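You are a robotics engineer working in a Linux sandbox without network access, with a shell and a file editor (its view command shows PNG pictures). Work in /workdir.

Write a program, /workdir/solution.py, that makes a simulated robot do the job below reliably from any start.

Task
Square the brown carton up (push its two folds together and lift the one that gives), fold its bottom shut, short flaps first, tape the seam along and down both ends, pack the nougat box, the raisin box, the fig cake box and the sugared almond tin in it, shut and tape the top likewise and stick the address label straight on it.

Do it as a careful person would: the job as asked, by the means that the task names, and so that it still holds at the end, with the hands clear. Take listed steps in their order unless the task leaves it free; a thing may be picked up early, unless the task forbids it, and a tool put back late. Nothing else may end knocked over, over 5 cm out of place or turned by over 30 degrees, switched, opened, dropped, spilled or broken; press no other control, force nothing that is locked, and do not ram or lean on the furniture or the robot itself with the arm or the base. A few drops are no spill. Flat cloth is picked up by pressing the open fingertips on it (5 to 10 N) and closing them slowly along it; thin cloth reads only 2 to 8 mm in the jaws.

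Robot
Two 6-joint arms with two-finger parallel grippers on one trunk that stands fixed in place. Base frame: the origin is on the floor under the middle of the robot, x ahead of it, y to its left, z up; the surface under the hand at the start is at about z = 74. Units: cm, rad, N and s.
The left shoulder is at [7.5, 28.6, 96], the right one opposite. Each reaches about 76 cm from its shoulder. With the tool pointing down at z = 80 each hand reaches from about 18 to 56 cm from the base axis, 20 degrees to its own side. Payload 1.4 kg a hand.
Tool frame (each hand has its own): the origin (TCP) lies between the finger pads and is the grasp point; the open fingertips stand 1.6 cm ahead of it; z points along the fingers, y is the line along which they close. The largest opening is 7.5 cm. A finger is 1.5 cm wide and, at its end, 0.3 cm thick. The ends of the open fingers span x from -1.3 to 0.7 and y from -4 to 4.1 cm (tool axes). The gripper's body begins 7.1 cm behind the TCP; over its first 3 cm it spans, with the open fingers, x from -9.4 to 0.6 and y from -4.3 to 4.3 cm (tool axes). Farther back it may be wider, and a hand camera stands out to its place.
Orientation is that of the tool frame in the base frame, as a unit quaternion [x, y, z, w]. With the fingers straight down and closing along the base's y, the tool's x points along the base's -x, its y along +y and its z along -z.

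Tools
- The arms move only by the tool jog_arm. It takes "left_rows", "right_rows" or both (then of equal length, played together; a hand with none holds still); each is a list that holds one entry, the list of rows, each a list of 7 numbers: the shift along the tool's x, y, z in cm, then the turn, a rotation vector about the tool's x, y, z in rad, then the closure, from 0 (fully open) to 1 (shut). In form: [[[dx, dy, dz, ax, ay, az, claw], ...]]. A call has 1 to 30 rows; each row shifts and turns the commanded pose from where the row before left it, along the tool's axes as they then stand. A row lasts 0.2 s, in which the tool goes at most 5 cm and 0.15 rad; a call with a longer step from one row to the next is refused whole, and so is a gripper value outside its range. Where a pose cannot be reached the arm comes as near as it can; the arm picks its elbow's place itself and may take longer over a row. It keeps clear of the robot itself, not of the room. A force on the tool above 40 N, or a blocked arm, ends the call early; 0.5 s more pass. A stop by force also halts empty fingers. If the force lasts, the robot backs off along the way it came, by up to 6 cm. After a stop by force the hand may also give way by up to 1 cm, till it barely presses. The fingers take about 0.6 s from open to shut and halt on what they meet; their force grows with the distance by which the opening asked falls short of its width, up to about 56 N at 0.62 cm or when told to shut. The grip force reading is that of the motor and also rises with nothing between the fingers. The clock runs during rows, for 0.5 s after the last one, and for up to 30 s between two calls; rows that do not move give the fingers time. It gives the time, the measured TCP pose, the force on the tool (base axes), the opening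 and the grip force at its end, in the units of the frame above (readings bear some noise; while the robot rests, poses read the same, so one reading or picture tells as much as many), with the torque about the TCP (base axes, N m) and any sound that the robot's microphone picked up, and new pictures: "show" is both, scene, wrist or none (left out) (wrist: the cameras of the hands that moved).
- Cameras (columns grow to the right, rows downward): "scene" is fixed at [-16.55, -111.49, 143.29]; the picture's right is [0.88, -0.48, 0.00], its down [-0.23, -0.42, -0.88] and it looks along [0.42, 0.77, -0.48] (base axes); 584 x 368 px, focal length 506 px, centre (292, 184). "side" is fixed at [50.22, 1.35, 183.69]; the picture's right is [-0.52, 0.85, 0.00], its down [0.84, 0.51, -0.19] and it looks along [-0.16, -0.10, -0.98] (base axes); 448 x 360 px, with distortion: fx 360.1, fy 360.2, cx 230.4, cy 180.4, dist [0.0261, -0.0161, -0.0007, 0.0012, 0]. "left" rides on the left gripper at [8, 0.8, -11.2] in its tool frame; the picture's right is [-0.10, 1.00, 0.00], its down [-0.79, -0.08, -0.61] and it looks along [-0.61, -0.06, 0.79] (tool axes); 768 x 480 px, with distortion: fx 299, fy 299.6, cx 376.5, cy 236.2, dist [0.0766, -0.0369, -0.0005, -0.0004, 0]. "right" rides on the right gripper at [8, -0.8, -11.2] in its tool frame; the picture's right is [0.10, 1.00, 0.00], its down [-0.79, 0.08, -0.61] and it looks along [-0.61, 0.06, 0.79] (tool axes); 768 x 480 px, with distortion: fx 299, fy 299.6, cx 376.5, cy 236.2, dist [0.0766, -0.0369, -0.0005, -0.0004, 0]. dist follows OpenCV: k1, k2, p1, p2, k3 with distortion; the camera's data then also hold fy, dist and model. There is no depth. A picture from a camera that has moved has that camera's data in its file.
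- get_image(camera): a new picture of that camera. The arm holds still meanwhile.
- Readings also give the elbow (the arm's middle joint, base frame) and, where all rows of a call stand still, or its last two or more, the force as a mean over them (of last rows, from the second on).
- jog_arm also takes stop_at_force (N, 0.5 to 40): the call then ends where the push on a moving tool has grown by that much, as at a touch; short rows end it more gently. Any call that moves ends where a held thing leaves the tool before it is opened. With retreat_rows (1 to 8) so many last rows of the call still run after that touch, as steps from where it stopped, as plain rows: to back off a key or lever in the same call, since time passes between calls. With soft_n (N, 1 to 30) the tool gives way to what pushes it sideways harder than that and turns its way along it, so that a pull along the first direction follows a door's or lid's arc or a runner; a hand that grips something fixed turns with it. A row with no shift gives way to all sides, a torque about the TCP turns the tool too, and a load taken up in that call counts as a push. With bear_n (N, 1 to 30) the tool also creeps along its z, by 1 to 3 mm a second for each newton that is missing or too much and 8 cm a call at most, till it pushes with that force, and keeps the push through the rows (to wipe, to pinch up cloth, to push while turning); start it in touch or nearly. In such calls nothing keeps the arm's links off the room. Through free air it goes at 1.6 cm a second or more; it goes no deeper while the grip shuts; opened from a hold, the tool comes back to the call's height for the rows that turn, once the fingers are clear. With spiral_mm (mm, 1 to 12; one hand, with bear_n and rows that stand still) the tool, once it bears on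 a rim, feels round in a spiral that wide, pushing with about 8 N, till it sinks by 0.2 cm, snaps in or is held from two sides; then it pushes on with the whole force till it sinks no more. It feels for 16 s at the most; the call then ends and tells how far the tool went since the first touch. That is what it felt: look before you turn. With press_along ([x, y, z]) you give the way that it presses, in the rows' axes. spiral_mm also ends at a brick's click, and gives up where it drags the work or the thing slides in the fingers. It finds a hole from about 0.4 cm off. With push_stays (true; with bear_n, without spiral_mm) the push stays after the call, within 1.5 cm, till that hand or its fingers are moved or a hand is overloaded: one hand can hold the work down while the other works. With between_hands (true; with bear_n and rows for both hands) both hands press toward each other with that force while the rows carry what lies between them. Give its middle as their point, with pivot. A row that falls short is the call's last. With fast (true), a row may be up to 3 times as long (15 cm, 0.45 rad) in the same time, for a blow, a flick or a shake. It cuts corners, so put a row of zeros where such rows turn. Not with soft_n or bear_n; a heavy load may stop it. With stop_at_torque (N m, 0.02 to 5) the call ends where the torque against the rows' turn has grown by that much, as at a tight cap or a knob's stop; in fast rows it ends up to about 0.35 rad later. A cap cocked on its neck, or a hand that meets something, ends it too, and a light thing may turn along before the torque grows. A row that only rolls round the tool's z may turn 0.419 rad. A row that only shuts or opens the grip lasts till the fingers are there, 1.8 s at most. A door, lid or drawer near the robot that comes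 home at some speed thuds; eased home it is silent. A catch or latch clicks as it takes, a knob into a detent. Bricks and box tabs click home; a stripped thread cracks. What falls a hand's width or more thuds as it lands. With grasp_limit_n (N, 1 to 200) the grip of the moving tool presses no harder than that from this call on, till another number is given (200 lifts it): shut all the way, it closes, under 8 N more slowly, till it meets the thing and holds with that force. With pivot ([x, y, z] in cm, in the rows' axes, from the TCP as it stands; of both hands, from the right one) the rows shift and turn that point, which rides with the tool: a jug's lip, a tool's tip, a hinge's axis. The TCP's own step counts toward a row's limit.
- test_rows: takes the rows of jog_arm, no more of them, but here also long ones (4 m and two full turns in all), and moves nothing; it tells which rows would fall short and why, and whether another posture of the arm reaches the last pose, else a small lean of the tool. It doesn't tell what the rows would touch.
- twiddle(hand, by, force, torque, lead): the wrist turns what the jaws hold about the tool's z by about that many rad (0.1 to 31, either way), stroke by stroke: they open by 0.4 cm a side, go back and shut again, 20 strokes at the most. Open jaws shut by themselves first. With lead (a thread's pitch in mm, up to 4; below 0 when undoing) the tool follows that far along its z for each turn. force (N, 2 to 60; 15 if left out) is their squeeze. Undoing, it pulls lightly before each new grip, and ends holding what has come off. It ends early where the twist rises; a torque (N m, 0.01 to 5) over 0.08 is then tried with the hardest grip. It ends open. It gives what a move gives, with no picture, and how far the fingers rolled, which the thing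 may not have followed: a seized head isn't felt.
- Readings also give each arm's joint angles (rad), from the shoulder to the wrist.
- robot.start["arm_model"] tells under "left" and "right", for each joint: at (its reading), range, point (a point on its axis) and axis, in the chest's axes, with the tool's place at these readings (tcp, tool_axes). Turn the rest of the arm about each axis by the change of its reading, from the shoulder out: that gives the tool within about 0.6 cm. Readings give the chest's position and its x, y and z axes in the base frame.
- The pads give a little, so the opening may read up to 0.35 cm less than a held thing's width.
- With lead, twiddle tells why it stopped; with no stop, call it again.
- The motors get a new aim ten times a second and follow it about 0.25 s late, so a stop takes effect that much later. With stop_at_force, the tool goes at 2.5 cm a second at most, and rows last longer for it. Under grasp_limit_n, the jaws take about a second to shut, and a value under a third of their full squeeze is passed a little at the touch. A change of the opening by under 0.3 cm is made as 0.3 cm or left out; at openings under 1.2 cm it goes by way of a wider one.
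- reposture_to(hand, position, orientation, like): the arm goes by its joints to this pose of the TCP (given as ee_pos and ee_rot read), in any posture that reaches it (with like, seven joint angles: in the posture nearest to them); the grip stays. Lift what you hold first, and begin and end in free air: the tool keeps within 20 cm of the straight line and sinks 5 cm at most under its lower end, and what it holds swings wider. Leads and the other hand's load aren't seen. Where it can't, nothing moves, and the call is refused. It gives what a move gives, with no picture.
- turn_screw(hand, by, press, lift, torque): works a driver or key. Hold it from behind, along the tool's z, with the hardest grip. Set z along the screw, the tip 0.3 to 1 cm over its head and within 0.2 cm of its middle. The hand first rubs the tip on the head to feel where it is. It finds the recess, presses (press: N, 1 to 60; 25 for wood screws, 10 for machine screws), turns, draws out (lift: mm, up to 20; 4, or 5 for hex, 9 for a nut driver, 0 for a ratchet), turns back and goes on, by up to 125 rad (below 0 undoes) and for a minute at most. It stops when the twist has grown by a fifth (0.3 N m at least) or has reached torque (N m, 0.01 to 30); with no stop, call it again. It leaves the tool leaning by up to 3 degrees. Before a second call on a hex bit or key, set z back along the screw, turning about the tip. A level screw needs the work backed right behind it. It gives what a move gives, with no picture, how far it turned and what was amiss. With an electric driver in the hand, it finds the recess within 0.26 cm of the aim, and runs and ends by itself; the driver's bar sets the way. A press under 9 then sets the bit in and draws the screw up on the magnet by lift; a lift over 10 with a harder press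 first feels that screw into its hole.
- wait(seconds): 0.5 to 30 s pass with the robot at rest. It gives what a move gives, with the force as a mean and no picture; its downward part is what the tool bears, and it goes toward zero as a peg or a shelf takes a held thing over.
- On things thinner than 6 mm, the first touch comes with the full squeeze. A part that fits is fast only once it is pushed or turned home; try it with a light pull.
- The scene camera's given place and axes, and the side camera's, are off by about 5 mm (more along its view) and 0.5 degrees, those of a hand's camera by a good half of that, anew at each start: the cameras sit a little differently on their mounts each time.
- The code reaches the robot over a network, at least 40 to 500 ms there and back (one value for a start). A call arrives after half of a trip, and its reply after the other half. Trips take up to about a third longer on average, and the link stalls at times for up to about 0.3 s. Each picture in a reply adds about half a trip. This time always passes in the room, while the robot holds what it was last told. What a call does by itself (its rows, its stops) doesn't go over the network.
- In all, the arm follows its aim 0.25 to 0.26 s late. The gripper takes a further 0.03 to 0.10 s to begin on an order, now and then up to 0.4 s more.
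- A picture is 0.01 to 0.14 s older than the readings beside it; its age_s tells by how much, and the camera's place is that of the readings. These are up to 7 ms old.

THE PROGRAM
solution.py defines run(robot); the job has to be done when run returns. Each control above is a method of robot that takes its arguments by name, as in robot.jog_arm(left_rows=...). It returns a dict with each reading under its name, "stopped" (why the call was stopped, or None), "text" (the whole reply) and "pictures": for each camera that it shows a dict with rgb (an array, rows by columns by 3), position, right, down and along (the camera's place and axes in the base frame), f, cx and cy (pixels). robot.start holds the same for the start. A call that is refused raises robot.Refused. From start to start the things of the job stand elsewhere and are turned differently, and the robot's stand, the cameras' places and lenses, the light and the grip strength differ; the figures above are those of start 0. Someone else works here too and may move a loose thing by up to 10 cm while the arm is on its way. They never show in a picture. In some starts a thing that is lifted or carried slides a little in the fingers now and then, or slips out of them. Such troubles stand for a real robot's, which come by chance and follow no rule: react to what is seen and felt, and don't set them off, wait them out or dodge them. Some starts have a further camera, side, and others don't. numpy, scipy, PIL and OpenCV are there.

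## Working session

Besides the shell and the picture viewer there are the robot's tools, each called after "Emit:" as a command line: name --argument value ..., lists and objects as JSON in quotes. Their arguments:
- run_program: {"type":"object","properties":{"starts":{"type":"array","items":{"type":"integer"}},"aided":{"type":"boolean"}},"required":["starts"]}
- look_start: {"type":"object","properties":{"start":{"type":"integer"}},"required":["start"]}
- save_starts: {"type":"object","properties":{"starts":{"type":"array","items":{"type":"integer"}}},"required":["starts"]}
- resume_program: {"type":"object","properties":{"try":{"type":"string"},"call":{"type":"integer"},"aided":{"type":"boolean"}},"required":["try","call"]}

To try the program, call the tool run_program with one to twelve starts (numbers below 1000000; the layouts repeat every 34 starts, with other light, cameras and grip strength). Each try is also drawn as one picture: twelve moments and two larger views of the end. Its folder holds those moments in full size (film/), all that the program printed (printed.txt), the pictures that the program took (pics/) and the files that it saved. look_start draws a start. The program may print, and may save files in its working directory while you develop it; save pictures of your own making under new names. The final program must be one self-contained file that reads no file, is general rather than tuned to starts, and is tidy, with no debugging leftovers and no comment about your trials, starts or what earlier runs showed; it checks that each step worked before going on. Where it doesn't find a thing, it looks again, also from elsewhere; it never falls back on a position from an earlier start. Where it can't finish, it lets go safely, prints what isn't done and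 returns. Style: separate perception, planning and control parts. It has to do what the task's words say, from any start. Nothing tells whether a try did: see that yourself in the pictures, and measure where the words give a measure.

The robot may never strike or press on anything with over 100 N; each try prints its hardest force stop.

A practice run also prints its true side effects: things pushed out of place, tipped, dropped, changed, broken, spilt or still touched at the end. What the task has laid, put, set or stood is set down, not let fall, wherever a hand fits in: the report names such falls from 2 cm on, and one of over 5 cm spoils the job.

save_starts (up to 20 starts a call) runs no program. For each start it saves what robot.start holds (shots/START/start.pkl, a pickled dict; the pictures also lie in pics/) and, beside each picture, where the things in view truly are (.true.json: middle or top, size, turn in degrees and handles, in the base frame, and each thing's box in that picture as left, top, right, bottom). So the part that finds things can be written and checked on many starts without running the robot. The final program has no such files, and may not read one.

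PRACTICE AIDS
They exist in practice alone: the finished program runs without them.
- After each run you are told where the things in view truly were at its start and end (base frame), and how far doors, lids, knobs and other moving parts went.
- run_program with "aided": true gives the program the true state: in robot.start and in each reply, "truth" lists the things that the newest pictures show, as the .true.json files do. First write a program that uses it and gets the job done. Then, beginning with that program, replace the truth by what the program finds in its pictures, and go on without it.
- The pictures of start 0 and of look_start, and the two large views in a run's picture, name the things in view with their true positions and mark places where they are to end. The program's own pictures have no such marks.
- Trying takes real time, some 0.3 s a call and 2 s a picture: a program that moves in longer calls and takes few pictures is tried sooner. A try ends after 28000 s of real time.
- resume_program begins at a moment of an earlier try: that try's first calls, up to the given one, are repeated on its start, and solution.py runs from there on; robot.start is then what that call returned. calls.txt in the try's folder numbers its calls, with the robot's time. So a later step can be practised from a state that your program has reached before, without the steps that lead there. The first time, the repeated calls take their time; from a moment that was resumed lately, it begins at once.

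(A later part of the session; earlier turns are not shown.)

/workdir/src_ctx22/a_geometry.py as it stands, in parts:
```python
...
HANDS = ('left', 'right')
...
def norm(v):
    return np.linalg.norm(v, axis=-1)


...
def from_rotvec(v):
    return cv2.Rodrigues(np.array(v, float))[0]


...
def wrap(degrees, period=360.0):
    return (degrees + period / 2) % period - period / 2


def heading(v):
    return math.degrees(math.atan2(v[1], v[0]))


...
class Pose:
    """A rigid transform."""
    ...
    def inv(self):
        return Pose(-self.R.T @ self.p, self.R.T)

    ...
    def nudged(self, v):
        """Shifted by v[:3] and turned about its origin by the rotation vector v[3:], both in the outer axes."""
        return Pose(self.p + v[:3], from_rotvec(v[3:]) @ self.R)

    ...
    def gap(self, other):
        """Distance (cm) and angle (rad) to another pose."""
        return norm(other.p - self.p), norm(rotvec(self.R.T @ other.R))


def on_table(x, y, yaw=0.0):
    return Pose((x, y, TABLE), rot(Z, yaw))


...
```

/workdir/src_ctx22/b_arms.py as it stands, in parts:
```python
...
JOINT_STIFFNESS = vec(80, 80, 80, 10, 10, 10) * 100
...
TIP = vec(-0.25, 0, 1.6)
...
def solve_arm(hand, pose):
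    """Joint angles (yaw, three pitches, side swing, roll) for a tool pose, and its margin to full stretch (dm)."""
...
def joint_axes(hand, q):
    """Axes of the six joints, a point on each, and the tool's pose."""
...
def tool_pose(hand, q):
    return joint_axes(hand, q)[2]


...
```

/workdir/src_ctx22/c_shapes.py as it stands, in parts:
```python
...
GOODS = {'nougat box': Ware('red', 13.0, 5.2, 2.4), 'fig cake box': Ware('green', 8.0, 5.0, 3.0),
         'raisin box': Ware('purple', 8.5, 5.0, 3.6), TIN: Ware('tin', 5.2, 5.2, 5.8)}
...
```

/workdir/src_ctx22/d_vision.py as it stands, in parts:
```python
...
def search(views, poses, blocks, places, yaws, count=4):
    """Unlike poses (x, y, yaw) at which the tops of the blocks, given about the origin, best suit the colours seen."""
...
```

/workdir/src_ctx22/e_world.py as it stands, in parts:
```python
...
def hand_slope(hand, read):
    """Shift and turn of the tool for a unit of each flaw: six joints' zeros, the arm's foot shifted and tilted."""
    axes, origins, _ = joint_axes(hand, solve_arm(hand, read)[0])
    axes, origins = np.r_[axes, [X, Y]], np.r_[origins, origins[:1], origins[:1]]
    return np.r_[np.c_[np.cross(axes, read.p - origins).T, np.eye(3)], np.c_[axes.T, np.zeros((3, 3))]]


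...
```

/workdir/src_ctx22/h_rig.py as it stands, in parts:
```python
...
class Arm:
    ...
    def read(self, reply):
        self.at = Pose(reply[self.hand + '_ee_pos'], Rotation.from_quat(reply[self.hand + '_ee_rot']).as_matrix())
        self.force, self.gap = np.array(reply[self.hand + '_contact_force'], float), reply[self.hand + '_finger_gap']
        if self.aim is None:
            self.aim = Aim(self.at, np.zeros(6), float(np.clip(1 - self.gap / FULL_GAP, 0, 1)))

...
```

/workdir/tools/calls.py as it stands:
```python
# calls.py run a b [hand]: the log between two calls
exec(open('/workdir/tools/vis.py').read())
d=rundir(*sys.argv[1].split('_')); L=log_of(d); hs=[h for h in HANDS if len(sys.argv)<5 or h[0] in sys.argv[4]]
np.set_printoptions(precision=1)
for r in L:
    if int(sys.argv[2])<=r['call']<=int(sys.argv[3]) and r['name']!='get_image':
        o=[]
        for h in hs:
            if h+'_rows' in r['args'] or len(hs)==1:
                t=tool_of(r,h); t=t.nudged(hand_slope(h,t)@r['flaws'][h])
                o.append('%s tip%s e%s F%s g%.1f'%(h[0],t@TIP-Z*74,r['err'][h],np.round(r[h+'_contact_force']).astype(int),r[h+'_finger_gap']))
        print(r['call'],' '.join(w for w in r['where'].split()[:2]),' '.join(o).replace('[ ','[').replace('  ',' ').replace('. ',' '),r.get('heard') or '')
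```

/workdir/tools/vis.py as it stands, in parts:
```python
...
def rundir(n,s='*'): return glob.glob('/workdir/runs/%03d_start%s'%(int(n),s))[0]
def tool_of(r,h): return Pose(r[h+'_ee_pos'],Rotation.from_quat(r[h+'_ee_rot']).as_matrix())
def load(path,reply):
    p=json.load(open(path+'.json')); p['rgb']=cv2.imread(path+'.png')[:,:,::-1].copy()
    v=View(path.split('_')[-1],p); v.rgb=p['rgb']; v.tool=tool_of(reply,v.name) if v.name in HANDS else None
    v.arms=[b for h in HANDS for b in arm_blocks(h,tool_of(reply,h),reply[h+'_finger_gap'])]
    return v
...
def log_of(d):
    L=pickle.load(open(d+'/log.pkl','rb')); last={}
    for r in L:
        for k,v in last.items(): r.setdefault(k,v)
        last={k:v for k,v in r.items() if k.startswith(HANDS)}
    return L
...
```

```bash
cd /workdir && cat > /tmp/q2.py <<'EOF'
exec(open('/workdir/tools/vis.py').read())
import re
np.set_printoptions(precision=2,linewidth=200)
ok=[];bad=[]
for d in sorted(glob.glob('runs/12[01]_start*')):
    try: L=log_of(d)
    except Exception: continue
    cmd={}
    for i,r in enumerate(L):
        if r['name']!='jog_arm': continue
        for h in HANDS:
            if h not in cmd:
                S=pickle.load(open('/workdir/shots/%d/start.pkl'%[j for j in range(int(d.split('start')[1])%34,1000,34) if os.path.exists('/workdir/shots/%d/start.pkl'%j)][0],'rb')); cmd[h]=tool_of(S,h)
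            if h+'_rows' in r['args']:
                rows=r['args'][h+'_rows'][0]; seq=[]
                for row in rows:
                    cmd[h]=cmd[h]@Pose(row[:3],from_rotvec(row[3:6])); seq.append(cmd[h])
                if r['stopped'] and 'blocked' in r['stopped'] and h in r['stopped']:
                    k=int(re.search(r'row (\d+)',r['stopped']).group(1)); at=tool_of(L[i-1],h)
                    for kk in (k-3,k-2,k-1): c=seq[min(max(kk,0),len(seq)-1)]; print(d[5:],r['call'],'row',kk+1,'of',len(seq),np.array(at.gap(c)),solve_arm(h,c)[0]-solve_arm(h,at)[0])
                elif not r['stopped'] and r['where'].startswith('press'):
                    at=tool_of(r,h); ok.append((*at.gap(cmd[h]),*abs(solve_arm(h,cmd[h])[0]-solve_arm(h,at)[0])))
        if r['stopped']:
            for h in HANDS: cmd[h]=tool_of(r,h)
ok=np.array(ok); print(len(ok)); print(np.sort(ok,0)[-6:])
EOF
python3 /tmp/q2.py 2>&1 | tail -42 | cut -c1-150
```

```text
120_start53 312 row 5 of 6 [8.74 0.21] [-0.01  0.09  0.05  0.07 -0.   -0.01]
120_start53 312 row 6 of 6 [8.74 0.21] [-0.01  0.09  0.05  0.07 -0.   -0.01]
120_start53 338 row 4 of 6 [8.6  0.21] [-0.01  0.08  0.05  0.08 -0.   -0.01]
120_start53 338 row 5 of 6 [8.6  0.21] [-0.01  0.08  0.05  0.08 -0.   -0.01]
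120_start53 338 row 6 of 6 [8.6  0.21] [-0.01  0.08  0.05  0.08 -0.   -0.01]
120_start53 364 row 4 of 6 [8.65 0.21] [-0.01  0.08  0.05  0.07 -0.01 -0.01]
120_start53 364 row 5 of 6 [8.65 0.21] [-0.01  0.08  0.05  0.07 -0.01 -0.01]
120_start53 364 row 6 of 6 [8.65 0.21] [-0.01  0.08  0.05  0.07 -0.01 -0.01]
121_start53 138 row 3 of 5 [7.81 0.22] [ 0.    0.05  0.04  0.12 -0.01 -0.02]
121_start53 138 row 4 of 5 [7.81 0.22] [ 0.    0.05  0.04  0.12 -0.01 -0.02]
121_start53 138 row 5 of 5 [7.81 0.22] [ 0.    0.05  0.04  0.12 -0.01 -0.02]
121_start53 164 row 3 of 5 [6.99 0.18] [-0.01  0.06  0.03  0.09 -0.   -0.  ]
121_start53 164 row 4 of 5 [6.99 0.18] [-0.01  0.06  0.03  0.09 -0.   -0.  ]
121_start53 164 row 5 of 5 [6.99 0.18] [-0.01  0.06  0.03  0.09 -0.   -0.  ]
121_start53 190 row 3 of 5 [6.96 0.18] [-0.01  0.06  0.04  0.08 -0.   -0.  ]
121_start53 190 row 4 of 5 [6.96 0.18] [-0.01  0.06  0.04  0.08 -0.   -0.  ]
121_start53 190 row 5 of 5 [6.96 0.18] [-0.01  0.06  0.04  0.08 -0.   -0.  ]
121_start53 216 row 3 of 5 [7.35 0.18] [ 0.    0.06  0.05  0.06 -0.01 -0.01]
121_start53 216 row 4 of 5 [7.35 0.18] [ 0.    0.06  0.05  0.06 -0.01 -0.01]
121_start53 216 row 5 of 5 [7.35 0.18] [ 0.    0.06  0.05  0.06 -0.01 -0.01]
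121_start53 242 row 3 of 5 [7.22 0.17] [-0.    0.06  0.05  0.05 -0.01 -0.01]
121_start53 242 row 4 of 5 [7.22 0.17] [-0.    0.06  0.05  0.05 -0.01 -0.01]
121_start53 242 row 5 of 5 [7.22 0.17] [-0.    0.06  0.05  0.05 -0.01 -0.01]
121_start53 268 row 3 of 5 [7.52 0.18] [-0.01  0.07  0.04  0.07 -0.01 -0.  ]
121_start53 268 row 4 of 5 [7.52 0.18] [-0.01  0.07  0.04  0.07 -0.01 -0.  ]
121_start53 268 row 5 of 5 [7.52 0.18] [-0.01  0.07  0.04  0.07 -0.01 -0.  ]
121_start53 315 row 2 of 4 [6.2  0.19] [ 0.    0.03  0.03  0.12 -0.01 -0.01]
121_start53 315 row 3 of 4 [6.2  0.19] [ 0.    0.03  0.03  0.12 -0.01 -0.01]
121_start53 315 row 4 of 4 [6.2  0.19] [ 0.    0.03  0.03  0.12 -0.01 -0.01]
121_start53 385 row 2 of 4 [6.37 0.18] [ 0.    0.03  0.04  0.11 -0.01 -0.02]
121_start53 385 row 3 of 4 [6.37 0.18] [ 0.    0.03  0.04  0.11 -0.01 -0.02]
121_start53 385 row 4 of 4 [6.37 0.18] [ 0.    0.03  0.04  0.11 -0.01 -0.02]
121_start68 195 row 3 of 5 [8.24 0.28] [ 0.    0.01  0.06  0.2   0.01 -0.04]
121_start68 195 row 4 of 5 [8.24 0.28] [ 0.    0.01  0.06  0.2   0.01 -0.04]
121_start68 195 row 5 of 5 [8.24 0.28] [ 0.    0.01  0.06  0.2   0.01 -0.04]
180
[[37.56  0.29  1.12  0.17  0.71  0.58  0.79  0.88]
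 [37.71  0.29  1.17  0.18  0.72  0.6   0.81  0.9 ]
 [37.77  0.29  1.18  0.33  0.72  0.64  0.83  0.91]
 [37.93  0.3   1.27  0.35  0.73  0.67  0.83  0.92]
 [38.35  0.3   1.27  0.49  0.73  0.71  0.9   1.03]
 [38.66  0.3   1.34  0.53  0.74  0.83  0.93  1.06]]
```

```bash
cd /workdir && cat > /tmp/q2.py <<'EOF'
exec(open('/workdir/tools/vis.py').read())
import re
np.set_printoptions(precision=2,linewidth=200)
def cmd_of(r,h):
    at=tool_of(r,h); q=solve_arm(h,at)[0]; axes,org,_=joint_axes(h,q)
    tau=np.cross(axes,at.p-org)@np.array(r[h+'_contact_force'])+axes@np.array(r[h+'_torque'])*100
    return q,q-tau/JOINT_STIFFNESS
ok=[]
for d in sorted(glob.glob('runs/12[01]_start*')):
    try: L=[r for r in log_of(d) if r['name']=='jog_arm']
    except Exception: continue
    n=0
    for i,r in enumerate(L):
        for h in HANDS:
            if h+'_rows' in r['args']:
                if r['stopped'] and 'blocked' in r['stopped'] and h in r['stopped'] and n<9:
                    n+=1
                    if 1<n<7: continue
                    q,qc=cmd_of(L[i-1],h); c=c0=tool_pose(h,qc); at=tool_pose(h,q)
                    for row in r['args'][h+'_rows'][0]: c=c@Pose(row[:3],from_rotvec(row[3:6]))
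                    print(d[5:],r['call'],'before',np.array(at.gap(c0)),qc-q,'after',np.array(at.gap(c)),solve_arm(h,c)[0]-q,'q',q)
                elif not r['stopped']:
                    q,qc=cmd_of(r,h); ok.append((np.array([*tool_pose(h,q).gap(tool_pose(h,qc)),*abs(qc-q)]),d[5:],r['call'],r['where'][:14]))
for k in (0,1,3,4,5):
    print('--',k)
    for o in sorted(ok,key=lambda o:-o[0][k])[:4]: print(*o)
EOF
python3 /tmp/q2.py 2>&1 | tail -42 | cut -c1-220
```

```text
120_start37 205 before [5.15 0.16] [ 0.01  0.05  0.01  0.1   0.   -0.02] after [8.4  0.29] [ 0.01  0.03  0.04  0.2  -0.01 -0.03] q [-0.76  0.71  2.27 -0.7   0.42  1.83]
120_start53 133 before [6.48 0.18] [ 0.    0.05  0.02  0.1  -0.01 -0.02] after [9.6  0.27] [-0.    0.07  0.05  0.15 -0.02 -0.03] q [-0.87  0.89  1.86 -0.43  0.42  1.86]
121_start53 138 before [6.14 0.18] [-0.    0.05  0.02  0.1  -0.02 -0.02] after [8.2  0.23] [-0.    0.04  0.06  0.12 -0.02 -0.03] q [-0.87  0.88  1.87 -0.43  0.43  1.87]
121_start53 315 before [5.75 0.15] [ 0.01  0.05  0.02  0.07  0.   -0.01] after [5.52 0.17] [ 0.01  0.01  0.04  0.11  0.   -0.02] q [-0.84  0.95  1.71 -0.36  0.4   1.85]
121_start53 385 before [7.32 0.2 ] [ 0.01  0.06  0.02  0.11 -0.01 -0.02] after [7.25 0.22] [ 0.    0.03  0.05  0.14 -0.01 -0.02] q [-0.83  0.95  1.71 -0.36  0.39  1.84]
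121_start68 195 before [5.19 0.15] [ 0.01  0.04  0.01  0.09  0.01 -0.02] after [6.58 0.21] [-0.    0.02  0.04  0.15  0.01 -0.02] q [-0.78  0.81  2.07 -0.62  0.33  1.78]
-- 0
[10.88  0.31  0.02  0.11  0.07  0.12  0.12  0.03] 120_start60 835 lay_near_leg:2
[10.61  0.35  0.02  0.1   0.07  0.18  0.1   0.04] 120_start67 430 lay_near_leg:2
[10.27  0.28  0.01  0.08  0.04  0.15  0.    0.03] 120_start53 201 press:2323 pin
[10.25  0.32  0.    0.06  0.04  0.2   0.01  0.04] 120_start61 137 press:2323 pin
-- 1
[7.14 0.38 0.02 0.03 0.06 0.24 0.08 0.06] 120_start67 983 roll:2667 roll
[7.01 0.37 0.02 0.03 0.06 0.24 0.08 0.06] 120_start48 501 roll:2667 roll
[5.52 0.37 0.01 0.02 0.05 0.24 0.04 0.06] 121_start15 432 roll:2677 roll
[5.03 0.37 0.02 0.02 0.06 0.23 0.06 0.07] 120_start60 397 roll:2667 roll
-- 3
[4.8  0.04 0.01 0.11 0.05 0.2  0.02 0.01] 121_start15 564 take:2564 take
[4.82 0.06 0.   0.11 0.05 0.18 0.05 0.01] 121_start15 565 take:2565 take
[10.88  0.31  0.02  0.11  0.07  0.12  0.12  0.03] 120_start60 835 lay_near_leg:2
[10.61  0.35  0.02  0.1   0.07  0.18  0.1   0.04] 120_start67 430 lay_near_leg:2
-- 4
[10.61  0.35  0.02  0.1   0.07  0.18  0.1   0.04] 120_start67 430 lay_near_leg:2
[10.17  0.33  0.01  0.09  0.07  0.17  0.1   0.04] 120_start61 474 lay_near_leg:2
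[10.88  0.31  0.02  0.11  0.07  0.12  0.12  0.03] 120_start60 835 lay_near_leg:2
[9.93 0.31 0.02 0.09 0.06 0.15 0.08 0.03] 120_start69 433 lay_near_leg:2
-- 5
[7.01 0.37 0.02 0.03 0.06 0.24 0.08 0.06] 120_start48 501 roll:2667 roll
[7.14 0.38 0.02 0.03 0.06 0.24 0.08 0.06] 120_start67 983 roll:2667 roll
[5.52 0.37 0.01 0.02 0.05 0.24 0.04 0.06] 121_start15 432 roll:2677 roll
[5.03 0.37 0.02 0.02 0.06 0.23 0.06 0.07] 120_start60 397 roll:2667 roll
```

```bash
cd /workdir && grep -n "def pin_rim" -A22 src_ctx21/j_skills.py; grep -h "TROUBLE" runs/119_*/trace.txt runs/118_*/trace.txt | cut -c1-150; grep -l blocked runs/1[01]*/trace.txt
```

```text
140:    def pin_rim(self, plan):
141-        """Runs the left finger against the upper flap's edge and presses on the rim before it; gives that pose.
142-        Its height, against that at which it presses on the table, tells what it has met."""
143-        rig, ahead = self.rig, plan.fold.R[:, 0]
144-
145-        def press(pose):
146-            rig.move(left=[pose, Push(pose, ahead - Z * 11, plan.RIM_TIP)], speed=2, rest=2)
147-            return (rig.at('left') @ plan.RIM_TIP)[2]
148-
149-        table = press(plan.rim(-9.6, -0.1))
150-        rig.move(left=[plan.rim(-9.6, 0), plan.rim(-9.3, 1.3)])
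151-        rig.skim('left', ahead, 2.8, self.hover)
152-        pinned = rig.goal('left').shifted(ahead * 0.6 - Z * 0.65)
153-        height = press(pinned) - table
154-        self.hover = np.clip(self.hover + 0.12 * (height <= 0.12) - 0.15 * (height >= 0.5), 0.25, 0.85)
155-        check(0.12 < height < 0.5, 'the finger has missed the rim')
156-        return pinned.shifted(Z * 0.25)
157-
158-    def crack(self, plan):
159-        """Pins the lower side by the rim of a flap, feels for the right fold, pushes it in and raises it part way."""
160-        rig, ahead = self.rig, lambda distance: plan.fold.R[:, 0] * distance
161-        self.approach(plan, lambda: dict(left=plan.rim(-9.6, 2.5), right=plan.crack(0, 0, (-17.2, 2.5))), 0)
162-        rig.move(left=plan.rim(-9.6, 1.0), right=plan.crack(0, 0, (-16.7, 1.3)))
#153 TROUBLE stopped in row 13 (left hand): the arm was blocked (hand on something outside); the commanded pose is now the measured one press:2287 pin
#198 TROUBLE the finger has missed the rim pin_rim:2296 crack:2304 square:2276 TRUE [51.5 -33.9 74.7] z-axis -27/0 sh 88 T[0 0 -0 nan] B[0 0 -0 -0]
#263 TROUBLE stopped in row 13 (left hand): the arm was blocked (hand on something outside); the commanded pose is now the measured one press:2287 pin
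#327 TROUBLE stopped in row 13 (left hand): the arm was blocked (hand on something outside); the commanded pose is now the measured one press:2287 pin
#972 TROUBLE a long flap does not give bend_long:2446 turn_and_bend:2483 insist:2164 TRUE [45.9 -10.2 80.9] yaw -161 sh 0 up[86 46 87 31] low[90 90 na
#989 TROUBLE a hand fell short of its goal take_long:2433 turn_and_bend:2482 insist:2164 TRUE [44.7 -10.1 79 ] yaw -177 sh 1 up[86 23 84 31] low[90 90
#1018 TROUBLE a hand fell short of its goal take_long:2433 turn_and_bend:2482 insist:2164 TRUE [46.9 -12.5 79 ] yaw 176 sh 0 up[85 24 84 31] low[90 90
#69 TROUBLE the raisin box is not between the fingers take:2504 take_goods:2535 park:2545 TRUE [42.6 -29.2 74.7] z-axis 13/0 sh 88 T[0 nan nan nan] B[
#810 TROUBLE a long flap does not give bend_long:2446 turn_and_bend:2483 insist:2164 TRUE [44.6 -10.5 79.8] yaw -167 sh 0 up[86 48 87 34] low[90 90 na
#843 TROUBLE a hand fell short of its goal take_long:2433 turn_and_bend:2482 insist:2164 TRUE [45.9 -12.2 79 ] yaw 177 sh 0 up[86 25 85 35] low[90 90 
#794 TROUBLE the carton has left its place fold_longs:2491 insist:2164 run:2966 TRUE [48.1 -13.9 79 ] yaw -179 sh 1 up[87 50 87 50] low[90 90 nan 90]
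#829 TROUBLE the carton has left its place fold_longs:2491 insist:2164 run:2966 TRUE [48.1 -13.9 79 ] yaw -179 sh 1 up[87 52 88 50] low[90 90 nan 90]
#916 TROUBLE the tape does not run lay_seam:2659 lay_far_half:2666 tape:2626 TRUE [48.1 -13.9 79 ] yaw -179 sh 1 up[90 90 90 86] low[nan nan nan 90]
#962 TROUBLE a hand fell short of its goal roll:2590 lay_seam:2657 lay_far_half:2666 TRUE [48.1 -13.9 79 ] yaw -179 sh 1 up[90 90 90 87] low[nan nan n
#1010 TROUBLE a hand fell short of its goal roll:2590 lay_seam:2657 lay_far_half:2666 TRUE [46.7 -13.3 79 ] yaw -177 sh 1 up[90 90 90 87] low[nan nan 
#1054 TROUBLE a hand fell short of its goal roll:2590 lay_seam:2657 lay_far_half:2666 TRUE [42 -13.6 79 ] yaw -173 sh 1 up[90 90 90 87] low[nan nan na
#1102 TROUBLE a hand fell short of its goal roll:2590 lay_seam:2657 lay_far_half:2666 TRUE [41.5 -13 79 ] yaw -169 sh 1 up[90 90 90 87] low[nan nan na
#34 TROUBLE stopped in row 14 (left hand): the held thing left the tool; the commanded pose is now the measured one set_down:2524 park:2546 insist:216
#118 TROUBLE the finger has missed the rim pin_rim:2296 crack:2304 square:2276 TRUE [47.9 -20.1 74.7] z-axis -15/0 sh 88 T[0 0 -0 nan] B[0 0 -0 -0]
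#543 TROUBLE the nougat box is not between the fingers take:2504 take_goods:2535 pack:2564 TRUE [39.6 -2.6 79 ] yaw -125 sh 1 up[1 -1 -1 -1] low[nan n
#703 TROUBLE stopped in row 2 (right hand): the force on the tool passed its limit at 48 N (the readings are from after the stop); the commanded pose 
#718 TROUBLE the right hand cannot reach its place approach:2216 take_long:2408 tuck:2437 TRUE [42.9 -7.3 79 ] yaw -87 sh -0 up[63 -7 66 1] low[90 nan
#724 TROUBLE the right hand cannot reach its place approach:2216 take_long:2408 tuck:2437 TRUE [42.9 -7.3 79 ] yaw -87 sh -0 up[63 -7 66 1] low[90 nan
#730 TROUBLE the right hand cannot reach its place approach:2216 take_long:2408 tuck:2437 TRUE [42.9 -7.3 79 ] yaw -87 sh -0 up[63 -7 66 1] low[90 nan
#736 TROUBLE the right hand cannot reach its place approach:2216 take_long:2408 tuck:2437 TRUE [42.9 -7.3 79 ] yaw -87 sh -0 up[63 -7 66 1] low[90 nan
#185 TROUBLE the flat carton has not opened raise_wall:2301 square:2276 insist:2163 TRUE [46.1 -7.7 74.6] z-axis -24/0 sh 88 T[nan 0 0 nan] B[-0 -0 0 
#245 TROUBLE the fold was not felt crack:2288 square:2274 insist:2163 TRUE [46.6 -7.5 74.6] z-axis -28/-0 sh 88 T[nan nan 0 nan] B[-0 -0 0 -0]
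#346 TROUBLE the flat carton has not opened raise_wall:2301 square:2276 insist:2163 TRUE [40.3 -7.9 74.6] z-axis -27/-0 sh 88 T[0 0 -0 0] B[0 -1 1 -0]
#349 TROUBLE a hand fell short of its goal back_off:2197 insist:2167 run:2936 TRUE [40.3 -7.9 74.6] z-axis -27/-0 sh 88 T[0 0 -0 0] B[0 -1 1 -0]
#352 TROUBLE a hand fell short of its goal back_off:2197 insist:2167 run:2936 TRUE [40.2 -7.9 74.7] z-axis -27/0 sh 88 T[0 0 -0 nan] B[0 -1 1 -0]
#442 TROUBLE the flat carton has not opened raise_wall:2301 square:2276 insist:2163 TRUE [48.4 -3.2 75.6] z-axis -27/0 sh 80 T[nan 0 -0 nan] B[0 -1 1 
#500 TROUBLE the fold was not felt crack:2288 square:2274 insist:2163 TRUE [48.6 -3.5 75.7] z-axis -29/0 sh 80 T[nan 0 -0 nan] B[0 -1 1 0]
runs/119_start36/trace.txt
```

```bash
cd /workdir && python3 tools/calls.py 121_68 30 46 l | cut -c1-170; grep -n "" runs/121_start68/trace.txt | sed -n 1,40p | cut -c1-200
```

```text
31 approach:2259 take:2562 l tip[37.1 7.7 7.9] e[-0.1 0.3 0 ] F[-2 1 0] g7.5 
35 approach:2265 take:2562 l tip[37.2 7.7 7.9] e[-0.1 0.3 0 ] F[-1 1 0] g7.5 
36 approach:2265 take:2562 l tip[37.2 7.8 7.9] e[-0.1 0.2 0 ] F[1 0 0] g7.5 
37 approach:2265 take:2562 l tip[37  8.3 7.6] e[0.1 -0.3 0.3] F[2 -1 -1] g7.5 
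38 take:2563 take_goods:2598 l tip[36.7 8.6 3.6] e[0.4 -0.6 -0 ] F[-1 0 0] g7.5 
39 take:2563 take_goods:2598 l tip[36.9 8.3 3.1] e[0.2 -0.3 0.5] F[0 1 0] g7.5 
40 take:2563 take_goods:2598 l tip[37.5 7.9 3.6] e[-0.4 0.1 -0 ] F[-2 2 1] g7.5 
41 take:2564 take_goods:2598 l tip[37.4 7.9 2.9] e[-0.3 0 -2 ] F[0 3 8] g7.5 
42 take:2564 take_goods:2598 l tip[37.3 8  2.7] e[-0.2 0 -1.8] F[-2 4 15] g7.5 
43 take:2564 take_goods:2598 l tip[37.3 8.2 1.8] e[0 0 0.] F[0 0 0] g7.5 
44 back_off:2227 insist:2206 l tip[37.5 8  1.8] e[-0.2 0.2 0.5] F[-1 -1 -1] g7.5 
45 back_off:2228 insist:2206 l tip[37.5 8  1.8] e[-0.2 0.2 0.5] F[-1 0 0] g7.5 
46 back_off:2239 insist:2206 l tip[37.6 7.8 9.3] e[-0.1 0.2 0.5] F[0 1 -2] g7.5 
1:#0 == mark 0 sim 0 real 0
2:#0 >> find the things
3:#0 find carton [39 -22.3 -0.3] TRUE [39.7 -22 74.6] z-axis -0/-0 sh 88 T[0 nan nan 0] B[0 0 -0 0] 3s
4:#0 find table [19.6 44.7 0.1] 1s
5:#0 find poster [66.9 -22.7 0.2] 17s
6:#22 find gun [44.4 -51.9 10 ] TRUE [41.1 -53.6 76.9] y10.0 t0 11s
7:#22 find feeder [50.1 13.3 0.3] TRUE [50.2 13 81.5] y-90.0 t0 9s
8:#22 find nougat box [41.9 24.1 -79.8] TRUE [41.9 23.6 75.2] y100.0 t0 7s
9:#22 find fig cake box [28 6.7 -3.5] TRUE [28.2 6.5 75.5] y-4.0 t0 6s
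10:#22 find raisin box [25.1 21 -30.8] TRUE [25.4 20.5 75.8] y149.0 t0 6s
11:#22 find sugared almond tin [40.8 0.7 -0 ] TRUE [41 0.7 76.9] y12.0 t0 3s
12:#22 == mark 1 sim 41 real 195
13:#22 >> clear the work area
14:#26 see fig cake box lss [28 6.7 -3.5] -> [34.2 7.6 -5.7] 28 0.75 TRUE [37.3 7.5 75.5] y-6.0 t0 0s
15:#30 see fig cake box lss [34.2 7.6 -5.7] -> [37.1 8 -5.4] 29 0.87 TRUE [37.3 7.5 75.5] y-6.0 t0 0s
16:#34 see fig cake box lss [37.1 8 -5.4] -> [37.1 8 -5.3] 29 0.88 TRUE [37.3 7.5 75.5] y-6.0 t0 0s
17:#43 !! stopped in row 2 (left hand): the force on the tool passed its limit at 54 N (the readings are from after the take:2564 take_goods:2598 park:2628
18:#43 TROUBLE stopped in row 2 (left hand): the force on the tool passed its limit at 54 N (the readings are from after the stop); the commanded pose is now the measured one take:2564 take_goods:2598
19:#43 RETRY after None
20:#54 see carton lrss [39.6 -21.8 -0.1] -> [39.5 -22 -0 ] 185 0.77 TRUE [39.7 -22 74.6] z-axis 0/0 sh 88 T[nan 0 -0 nan] B[0 0 -0 0] 0s
21:#58 see fig cake box lss [37.1 7.9 -5.3] -> [37 7.8 -5.1] 32 0.92 TRUE [37.3 7.5 75.5] y-6.0 t0 0s
22:#80 see sugared almond tin lss [40.7 0.7 -0 ] -> [41.2 -0 -0 ] 21 0.61 TRUE [41.4 -0.4 76.9] y8.0 t0 0s
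23:#98 == mark 2 sim 168 real 383
24:#98 >> square the carton up
25:#104 see carton lrss [39.4 -21.9 0 ] -> [39.3 -21.8 -0.1] 125 0.78 TRUE [39.7 -22 74.6] z-axis -0/-0 sh 88 T[0 nan -0 nan] B[0 0 -0 0] 0s
26:#119 see carton lrss [47 -23.3 -21.7] -> [47.2 -24.2 -20.7] 123 0.76 TRUE [47.6 -24.5 74.6] z-axis -21/0 sh 88 T[0 0 -0 nan] B[0 0 -0 0] 0s
27:#126 see carton lrss [47.2 -24.2 -20.7] -> [47.1 -24.2 -20.8] 128 0.78 TRUE [47.5 -24.5 74.7] z-axis -21/0 sh 88 T[nan 0 -0 nan] B[0 0 -0 0] 0s
28:#151 TROUBLE the finger has missed the rim pin_rim:2342 crack:2350 square:2319 TRUE [47.7 -24.7 74.7] z-axis -21/0 sh 88 T[0 0 -0 nan] B[0 0 -0 -0]
29:#151 RETRY after None
30:#163 see carton lrss [47.1 -24.2 -20.8] -> [47.2 -24.5 -21.4] 187 0.80 TRUE [47.6 -24.7 74.6] z-axis -21/0 sh 88 T[nan 0 -0 nan] B[0 0 -0 -0] 1s
31:#169 see carton lrss [47.2 -24.5 -21.4] -> [47.1 -24.4 -21.1] 127 0.79 TRUE [47.6 -24.7 74.7] z-axis -22/1 sh 88 T[nan 0 nan nan] B[0 0 -0 -0] 0s
32:#195 !! stopped in row 5 (left hand): the arm was blocked (hand on something outside); the commanded pose is now the m press:2333 pin_rim:2339 crack:2350
33:#195 TROUBLE stopped in row 5 (left hand): the arm was blocked (hand on something outside); the commanded pose is now the measured one press:2333 pin_rim:2339 crack:2350 TRUE [48 -25.2 74.7] z-axis
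34:#195 RETRY after None
35:#209 see carton lrss [47.1 -24.4 -21.1] -> [47.6 -25.1 -24.1] 189 0.81 TRUE [48 -25.2 74.7] z-axis -24/0 sh 88 T[nan 0 nan nan] B[0 0 -0 -0] 0s
36:#215 see carton lrss [47.6 -25.1 -24.1] -> [47.6 -25 -23.9] 106 0.78 TRUE [48 -25.2 74.6] z-axis -24/0 sh 88 T[nan 0 -0 nan] B[0 0 -0 -0] 0s
37:#230 see carton lrss [47 -23.3 -21.7] -> [47.6 -23.8 -21.3] 112 0.78 TRUE [48.1 -24 74.6] z-axis -21/1 sh 88 T[nan 0 -0 nan] B[0 nan -0 -0] 0s
38:#237 see carton lrss [47.6 -23.8 -21.3] -> [47.6 -23.8 -21.3] 131 0.79 TRUE [48.1 -24 74.6] z-axis -21/-0 sh 88 T[nan nan -0 nan] B[0 0 -0 -0] 0s
39:#283 TROUBLE the fold was not felt crack:2352 square:2319 insist:2202 TRUE [48.7 -23.7 74.7] z-axis -24/0 sh 88 T[nan 0 -0 nan] B[0 0 -0 0]
40:#283 RETRY after None
```

```bash
cd /workdir && cat src/c_shapes.py | sed -n 1,103p; grep -n "def goods_grip" -B2 -A60 src/g_plans.py
```

```text
# ======================================================================================================================
# The things' shapes
# ======================================================================================================================
LENGTH, WIDTH, HEIGHT, FLAP, BOARD = 22.0, 15.0, 9.6, 7.5, 0.35
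HINGE_DROP = 0.4
LABEL, FEEDER_HEIGHT = (11.4, 7.6), 7.5
BOTTOM_UP, TOP_UP = 17.15, 9.95
LONG_WALL, SHORT_WALL = (WIDTH + BOARD) / 2, (LENGTH + BOARD) / 2
GUN_ROLLER, HANDLE_Y, HANDLE_WIDTH = Pose((10.1, -5.7, 2.9)), 3.05, 2.2


def rim(blocks):
    """Points along the blocks' edges."""
    t = np.linspace(0, 1, 6)[:, None, None]
    return np.vstack([b.pose @ ((b.form[2][:, 0] * t + b.form[2][:, 1] * (1 - t)) * b.half).reshape(-1, 3) for b in blocks])


def carton_blocks(middle, shear=0.0, upper=(0, 0, 0, 0), lower=(0, 0, 0, 0)):
    """Walls and flaps about the carton's middle (x along it); flaps at +x, +y, -x and -y, their angles inward."""
    c, s = cos_sin(shear)
    blocks = []
    for i in range(4):
        long = i % 2
        spine = Pose(vec(-s, c, 0) * WIDTH / 2, rot(Z, 90)) if long else Pose(X * LENGTH / 2, rot(Z, shear))
        wall = middle.spun(180 * (i // 2)) @ spine @ Pose(X * BOARD / 2)
        span, height = (LENGTH, HEIGHT) if long else (WIDTH, HEIGHT - 2 * HINGE_DROP)
        blocks.append(Block(wall, (BOARD, span, height), 'brown'))
        for side, angles in ((1, upper), (-1, lower)):
            hinge = wall @ Pose(Z * side * height / 2, rot(Y, -side * angles[i]))
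            blocks.append(Block(hinge @ Pose(Z * side * FLAP / 2), (BOARD, span - (0 if long else 1.0), FLAP), 'brown'))
    return blocks


def lying_carton(place, shear=88.0):
    """The carton on a long wall, x along its folds; the place is the middle of the flat one."""
    c, s = cos_sin(shear)
    return carton_blocks(place @ Pose((0, (WIDTH - WIDTH * s) / 2, BOARD + WIDTH * c / 2), np.array([Z, X, Y])), shear)


def standing_carton(hinge, place, shear, *flaps):
    """The carton with its upper flaps' hinges at that height: on its open top flaps, or on its shut bottom."""
    return carton_blocks(place @ Pose(Z * (hinge - HEIGHT / 2)), shear, flaps, [90 * (hinge == TOP_UP)] * 4)


def toppled_carton(place):
    """The carton on a short wall, with its shut bottom toward +x."""
    return carton_blocks(place @ Pose(Z * (SHORT_WALL + BOARD / 2), rot(Y, -90)), lower=[90] * 4)


class Ware:
    """The shape of one of the goods as it lies: its size along x, across and upward."""

    def __init__(self, paint, *size):
        self.paint, self.size = paint, size
        self.round = paint == 'tin' and size[0] == size[1]
        self.rolls = paint == 'tin' and not self.round
        self.yaws = [0] if self.round else list(range(-90, 90, 12))

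    def __call__(self, foot):
        middle = foot @ Pose(Z * self.size[2] / 2, rot(Y, 90 * self.rolls))
        return [Block(middle, self.size[::-1 if self.rolls else 1], self.paint, DRUM if self.paint == 'tin' else BOX)]

    def likeness(self, foot):
        """What shows of it from above."""
        return [Block(foot @ Pose(Z * self.size[2] / 2), self.size, *(('gold', DRUM) if self.round else (self.paint, BOX)))]

    def tipped(self):
        length, width, height = self.size
        return Ware(self.paint, *((height, width, length) if self.paint == 'tin' else (length, height, width)))


TIN = 'sugared almond tin'
GOODS = {'nougat box': Ware('red', 13.0, 5.2, 2.4), 'fig cake box': Ware('green', 8.0, 5.0, 3.0),
         'raisin box': Ware('purple', 8.5, 5.0, 3.6), TIN: Ware('tin', 5.2, 5.2, 5.8)}


def label_blocks(height, foot):
    return [Block(foot @ Pose(Z * height), (*LABEL, 0.02), 'white')]


def feeder_blocks(foot):
    """The feeder with its label, from the table under the label's middle; the label comes out along -x."""
    return [*label_blocks(FEEDER_HEIGHT, foot), Block(foot @ Pose((2.95, 0, 3.8)), (10.9, 11.7, 7.1), 'dark')]


def gun_blocks(foot):
    """The tape gun, from the table under its reel: x from the handle to the roller, y to the blade's side."""
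    reel, roller = foot @ Pose(Z * GUN_ROLLER.p[2]), foot @ GUN_ROLLER
    return [Block(reel, (10.4, 10.4, 4.8), 'reel', DRUM), Block(reel @ Pose(Z * 2.5), (7.15, 7.15, 0.3), 'red', DRUM),
            Block(roller @ Pose((-22.4, HANDLE_Y, 0)), (12.8, 1.95, 2.75), 'red'), Block(roller @ Pose((-0.6, 0.8, 0)), (3.6, 4.2, 5.4))]


def table_blocks(corner):
    """The table's top from its near left corner on, with covers on its far and right sides, which are not looked for."""
    return [Block(corner @ Pose((22, -52, -0.2)), (44, 104, 0.4), 'wood'),
            Block(corner @ Pose((44, -52, -0.2)), (2, 106, 0.9)), Block(corner @ Pose((22, -104, -0.2)), (46, 2, 0.9))]


def poster_blocks(foot):
    """The instruction board, from the middle of its lower edge."""
    return [Block(foot @ Pose(R=rot(Y, -60.8)) @ Pose((15.1, 0, -0.1)), (30.2, 42.3, 0.3), 'paper')]
598-
599-
600:def goods_grip(ware, along, tilt):
601-    """The left hand's pose on one of the goods, from its foot."""
602-    depth = 2.4 if ware.round else 3.6 if ware.rolls else 2.1
603-    return tip_at((along, 0, max(0.9, ware.size[2] - depth)), down(0, tilt))
604-
605-
606-def goods_load(ware, grip):
607-    length, width, height = ware.size
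608-    return np.array([(*(grip.inv() @ vec(x, 0, height / 2)), math.hypot(width, height) / 2 + 0.3)
609-                     for x in vec(-1, 0, 1) * (length - width) / 2])
610-
611-
612-def claim(world, name):
613-    """The room that one of the goods needs for the fingers that take it."""
614-    length, width, _ = world.shapes[name].size
615-    size = (width + 6, width + 6, 50) if world.shapes[name].round else (length + 3, width + 2 * FINGER_ROOM, 50)
616-    return Block(world.place(name), size)
617-
618-
619-class Fetching(Plan):
620-    """A hand takes a thing from the place, or sets it down there; grip is its pose from the thing."""
621-    OPENING, SPARE = FULL_GAP, 1.0
622-    hand, twist = 'left', Pose()
623-
624-    @classmethod
625-    def options(cls, world, thing, grips):
626-        """For each grip and each turn that leaves the thing alike; last, a little askew, so that the jaws turn the thing."""
627-        place, alike = world.place(thing), world.shapes[thing].round
628-        facing = heading(place.p - ARM_BASE['left']) - place.yaw
629-        spins = sorted(range(0, 360, 15 if alike else 180), key=lambda spin: abs(wrap(spin - facing)))
630-        for skew, grip, spin in itertools.product((0,) if alike else (0, 15, -15), grips, spins):
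631-            twist = Pose().spun(spin) @ Pose(X * grip.p[0]).spun(skew) @ Pose(X * -grip.p[0])
632-            yield cls(place @ twist, thing=thing, grip=grip, twist=twist)
633-
634-    @property
635-    def pose(self):
636-        return self.place @ self.grip
637-
638-    @property
639-    def hover(self):
640-        return self.pose.shifted(Z * 3).ahead(-4)
641-
642-    def follow(self, world):
643-        self.place = world.place(self.thing) @ self.twist
644-
645-    def stances(self):
646-        return [{self.hand: pose} for pose in (self.pose, self.hover, self.pose.shifted(Z * 7))]
647-
648-    def obstacles(self, world):
649-        return world.blocks(self.thing)
650-
651-    def footprints(self):
652-        return []
653-
654-
655-class Packing(Plan):
656-    """The left hand sets the goods side by side on the carton's floor."""
657-    # For each, in packing order: its x, y and lean as it is let go, and the grip's place along it and tilt.
658-    SLOTS = {'nougat box': (-3.5, -4.0, -15, 0.8, -13), 'fig cake box': (-4.7, 1.7, -4, 0.6, -18),
659-             'raisin box': (4.7, 1.7, -5, 0.6, -17), TIN: (6.2, -3.9, -14, 0, -24)}
660-    OPENING, SWING = 6.0, 14
```

```bash
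cd /workdir && cat > tools/takes.py <<'EOF'
# takes.py RUN...: each grasp of a ware: where the jaws truly stood relative to it (by the believed hand), the error and the gap
exec(open('/workdir/tools/vis.py').read())
np.set_printoptions(precision=1)
for a in sys.argv[1:]:
    d=rundir(*a.split('_')); L=log_of(d); last={}
    for i,r in enumerate(L):
        for t in r.get('truth') or []:
            if t['name'] in GOODS: last[t['name']]=(t,r['call'])
        if r['name']=='jog_arm' and r['where'].startswith('take:') and 'take_goods' in r['where']:
            h='left' if 'left_rows' in r['args'] else 'right'
            ln=int(r['where'].split()[0][5:]); prev=L[i-1]['where'].split()[0]
            t=tool_of(r,h); t=t.nudged(hand_slope(h,t)@r['flaws'][h])
            if 'grasp_limit_n' in r['args'] or r['stopped']:
                j=i-1
                while L[j-1]['where'].split()[0]==L[i-1]['where'].split()[0]: j-=1
                t=tool_of(L[j],h); t=t.nudged(hand_slope(h,t)@r['flaws'][h])
                n=min(before,key=lambda n:norm(np.array(before[n][0]['centre'][:2])-t.p[:2])); T=before[n][0]; P=on_table(*T['centre'][:2],T['yaw'])
                rel=P.inv()@t; tip=rel@TIP; y=rel.R[:,1]
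                print(a,r['call'],n[:3],'tip',tip,'yaw %.0f'%wrap(heading(y)-90,180),'roll %.0f'%np.degrees(np.arcsin(y[2])),'tilt %.0f'%np.degrees(np.arccos(-rel.R[2,2])),'e',L[j]['err'][h],'n%d'%(i-j),'F',np.round(L[i-1][h+'_contact_force'][2]),'gap %.1f'%r[h+'_finger_gap'],'at',P.p[:2],'BAD' if L[j]['err'][h][2]<-1 else '')
        if r['where'].startswith('approach'): before=dict(last)
EOF
python3 tools/takes.py 121_68 121_13 121_15 121_17 121_12 121_61 121_22 2>&1 | cut -c1-200
```

```text
121_68 43 fig tip [0.  0.4 2.9] yaw 1 roll 0 tilt 1 e [-0.3  0.  -2. ] n2 F 15.0 gap 7.5 at [37.3  7.5] BAD
121_68 68 fig tip [0.5 0.3 1. ] yaw 1 roll 0 tilt 45 e [-0.1  0.  -0.1] n3 F 1.0 gap 4.8 at [37.3  7.5] 
121_68 90 sug tip [-0.2  0.2  3.7] yaw 82 roll -1 tilt 1 e [-0.   0.2 -0.3] n3 F 0.0 gap 5.0 at [41.4 -0.4] 
121_13 33 fig tip [-0.  -0.2  1.1] yaw 0 roll -0 tilt 1 e [-0.1  0.2 -0.2] n2 F -0.0 gap 4.8 at [37.8 12.7] 
121_13 55 nou tip [-6.7  3.5  2.5] yaw 1 roll 0 tilt 15 e [-0.2  0.2 -1.5] n3 F 18.0 gap 0.1 at [43.8  7.8] BAD
121_13 81 nou tip [-1.5 -0.2  3.5] yaw -0 roll 1 tilt 15 e [ 0.  -0.2 -2.6] n1 F 14.0 gap 0.0 at [45.7  8.5] BAD
121_13 101 nou tip [0.  0.  1.1] yaw -0 roll -0 tilt 0 e [-0.1  0.1 -0.2] n2 F 1.0 gap 5.1 at [45.7  8.5] 
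121_13 123 sug tip [0.2 1.  3.5] yaw 77 roll 0 tilt 30 e [-0.1  0.1 -0.1] n3 F -0.0 gap 5.0 at [55.1  0.6] 
121_13 599 nou tip [0.6 0.3 1. ] yaw -0 roll -0 tilt 13 e [-0.1 -0.  -0.1] n1 F 0.0 gap 5.1 at [47.  35.6] 
121_13 630 fig tip [0.3 0.2 1. ] yaw 0 roll 0 tilt 18 e [ 0.   0.1 -0.1] n1 F 0.0 gap 4.8 at [35.3 40.5] 
121_13 660 rai tip [0.2 0.3 1.5] yaw 1 roll -0 tilt 17 e [-0. -0.  0.] n1 F 0.0 gap 4.9 at [38.1 30.1] 
121_13 690 sug tip [-0.2 -0.   3.4] yaw -72 roll 1 tilt 24 e [0. 0. 0.] n1 F 0.0 gap 5.1 at [34.4 20.9] 
121_15 33 fig tip [ 0.2 -0.8  1.1] yaw -1 roll 0 tilt 0 e [-0.2  0.2 -0.2] n2 F 1.0 gap 4.9 at [38.1  9.9] 
121_15 55 sug tip [0.8 0.3 3.6] yaw -63 roll 0 tilt 0 e [-0.1  0.1 -0.2] n3 F -0.0 gap 5.0 at [41.2 -1.8] 
121_15 77 nou tip [1.  0.6 1.2] yaw 0 roll -0 tilt 45 e [-0.3 -0.1 -0.3] n3 F 1.0 gap 5.1 at [50.5 16.5] 
121_15 533 nou tip [ 0.9 -0.6  1.1] yaw 15 roll 0 tilt 13 e [ 0.1 -0.1 -0.2] n3 F 1.0 gap 5.1 at [40.3 17.7] 
121_15 565 fig tip [0.3 0.1 2.5] yaw -0 roll -0 tilt 0 e [-0.1 -0.2 -1.6] n3 F 31.0 gap 3.4 at [35.9 41. ] BAD
121_15 587 fig tip [ 0.2 -0.2  0.9] yaw -1 roll -0 tilt 0 e [0. 0. 0.] n1 F 1.0 gap 4.8 at [34.2 37.3] 
121_15 606 fig tip [ 0.5 -0.3  1. ] yaw 15 roll 0 tilt 18 e [-0.  -0.1 -0.1] n1 F 0.0 gap 4.8 at [45.8 17.6] 
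121_15 638 rai tip [1.2 0.6 1.7] yaw -0 roll -0 tilt 17 e [-0.2  0.2 -0.2] n2 F 0.0 gap 5.0 at [40.9 28.1] 
121_15 687 sug tip [0.3 0.6 3.4] yaw 57 roll -0 tilt 24 e [-0.1  0.1  0. ] n3 F 1.0 gap 5.0 at [44.4 40.1] 
121_17 33 fig tip [ 8.2 -4.7  0.8] yaw 1 roll -0 tilt 15 e [ 0.1 -0.   0.1] n1 F -0.0 gap 0.0 at [43.2  7.5] 
121_17 58 fig tip [-0.1  0.2  1. ] yaw 0 roll -0 tilt 1 e [ 0.1 -0.1 -0.1] n3 F -0.0 gap 4.8 at [43.2  7.5] 
121_17 79 rai tip [-0.2  0.4  1.6] yaw -0 roll 1 tilt 1 e [-0.1 -0.1 -0.1] n2 F 1.0 gap 4.9 at [39.7 16.2] 
121_17 100 nou tip [0.7 1.2 1.4] yaw 15 roll -1 tilt 45 e [-0.1 -0.1 -0.5] n3 F 5.0 gap 5.2 at [51.6  1. ] 
121_17 568 nou tip [ 0.6 -0.4  1.3] yaw -0 roll 0 tilt 1 e [-0.3  0.  -0.4] n3 F 0.0 gap 5.1 at [47.9 24.9] 
121_17 588 nou tip [-0.5  0.1  0.9] yaw -15 roll 1 tilt 13 e [0.3 0.1 0. ] n3 F 0.0 gap 5.1 at [47.4 27.4] 
121_17 620 fig tip [0.8 0.2 0.9] yaw 0 roll -0 tilt 18 e [ 0.1 -0.1 -0. ] n1 F 1.0 gap 4.8 at [35.3 36. ] 
121_17 653 rai tip [-0.8 -0.1  1.6] yaw -0 roll -0 tilt 18 e [ 0.  -0.  -0.1] n1 F 0.0 gap 4.9 at [35.6 27.2] 
121_17 685 rai tip [0.2 0.  1.5] yaw -16 roll 0 tilt 17 e [ 0.1 -0.   0. ] n1 F 0.0 gap 4.9 at [45.2 24.1] 
121_17 715 sug tip [ 0.3 -0.3  3.4] yaw 63 roll -0 tilt 24 e [ 0.1  0.  -0. ] n1 F 0.0 gap 5.1 at [49.4 14.7] 
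121_12 32 fig tip [ 0.3 -0.2  0.9] yaw 0 roll 0 tilt 1 e [0. 0. 0.] n1 F 1.0 gap 4.8 at [39.5  6.7] 
121_12 54 sug tip [-0.4 -0.4  3. ] yaw 18 roll -0 tilt 44 e [ 0.4 -0.2  0.4] n3 F 0.0 gap 5.0 at [61.9  3.7] 
121_12 75 rai tip [1.7 0.1 1.9] yaw 15 roll 0 tilt 0 e [-0.1  0.1 -0.4] n3 F 2.0 gap 5.0 at [51.9  3.7] 
121_61 34 fig tip [ 0.2 -0.2  0.9] yaw 0 roll 0 tilt 15 e [ 0.2  0.  -0. ] n3 F 0.0 gap 4.8 at [49.4  2.4] 
121_61 51 nou tip [-0.  -0.3  0.9] yaw -0 roll 0 tilt 0 e [0. 0. 0.] n1 F 0.0 gap 5.1 at [49.7 15. ] 
121_61 71 rai tip [-0.6 -0.8  1.8] yaw -0 roll -0 tilt 0 e [-0.3  0.4 -0.3] n3 F 0.0 gap 4.9 at [37.   5.7] 
121_61 90 sug tip [-0.8 -1.4  3.3] yaw 77 roll 0 tilt 44 e [ 0.1 -0.   0.2] n2 F 1.0 gap 4.9 at [58.8 -7. ] 
121_61 640 nou tip [ 0.5 -0.5  1.3] yaw -0 roll 0 tilt 0 e [-0.3  0.1 -0.4] n2 F 0.0 gap 5.1 at [37.7 22.1] 
121_61 660 nou tip [ 0.6 -0.5  1.3] yaw 0 roll 0 tilt 13 e [-0.3  0.  -0.4] n3 F 2.0 gap 5.1 at [37.7 17.6] 
121_61 691 fig tip [ 0.7 -0.3  1.1] yaw -15 roll -0 tilt 19 e [ 0.1  0.  -0.2] n3 F -0.0 gap 4.9 at [35.7 31. ] 
121_61 722 rai tip [ 0.2 -0.2  1.8] yaw -15 roll 0 tilt 17 e [-0.3 -0.1 -0.3] n2 F 0.0 gap 5.0 at [48.7 28.1] 
121_61 753 sug tip [-0.4 -0.6  3.6] yaw -12 roll 0 tilt 24 e [-0.2 -0.1 -0.2] n3 F -0.0 gap 5.0 at [46.6 16.7] 
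121_22 33 fig tip [-0.2 -0.1  0.8] yaw -0 roll -0 tilt 0 e [ 0.1 -0.   0.1] n1 F 0.0 gap 4.8 at [35.4 16.1] 
121_22 51 sug tip [0.7 1.  3.4] yaw 58 roll 0 tilt 45 e [ 0.   0.1 -0.1] n1 F -0.0 gap 5.0 at [59.9 11.7] 
121_22 561 nou tip [1.4 0.2 1.2] yaw -14 roll 0 tilt 13 e [-0.3 -0.1 -0.3] n3 F 7.0 gap 5.2 at [34.7 38. ] 
121_22 594 fig tip [0.7 0.5 1. ] yaw 1 roll -0 tilt 14 e [-0.2 -0.1 -0.2] n2 F 0.0 gap 4.8 at [31.1 48.7] 
121_22 613 fig tip [0.6 0.2 0.9] yaw -15 roll -0 tilt 18 e [ 0.1  0.  -0. ] n1 F 1.0 gap 4.9 at [37.7 34.7] 
121_22 643 rai tip [-0.6 -0.2  1.5] yaw 0 roll -0 tilt 17 e [ 0.  0. -0.] n1 F -0.0 gap 4.9 at [33.2 25.7] 
121_22 675 sug tip [-0.2  0.2  3.4] yaw -47 roll 0 tilt 24 e [ 0.  0. -0.] n1 F 1.0 gap 5.1 at [40.7 49.6] 
```

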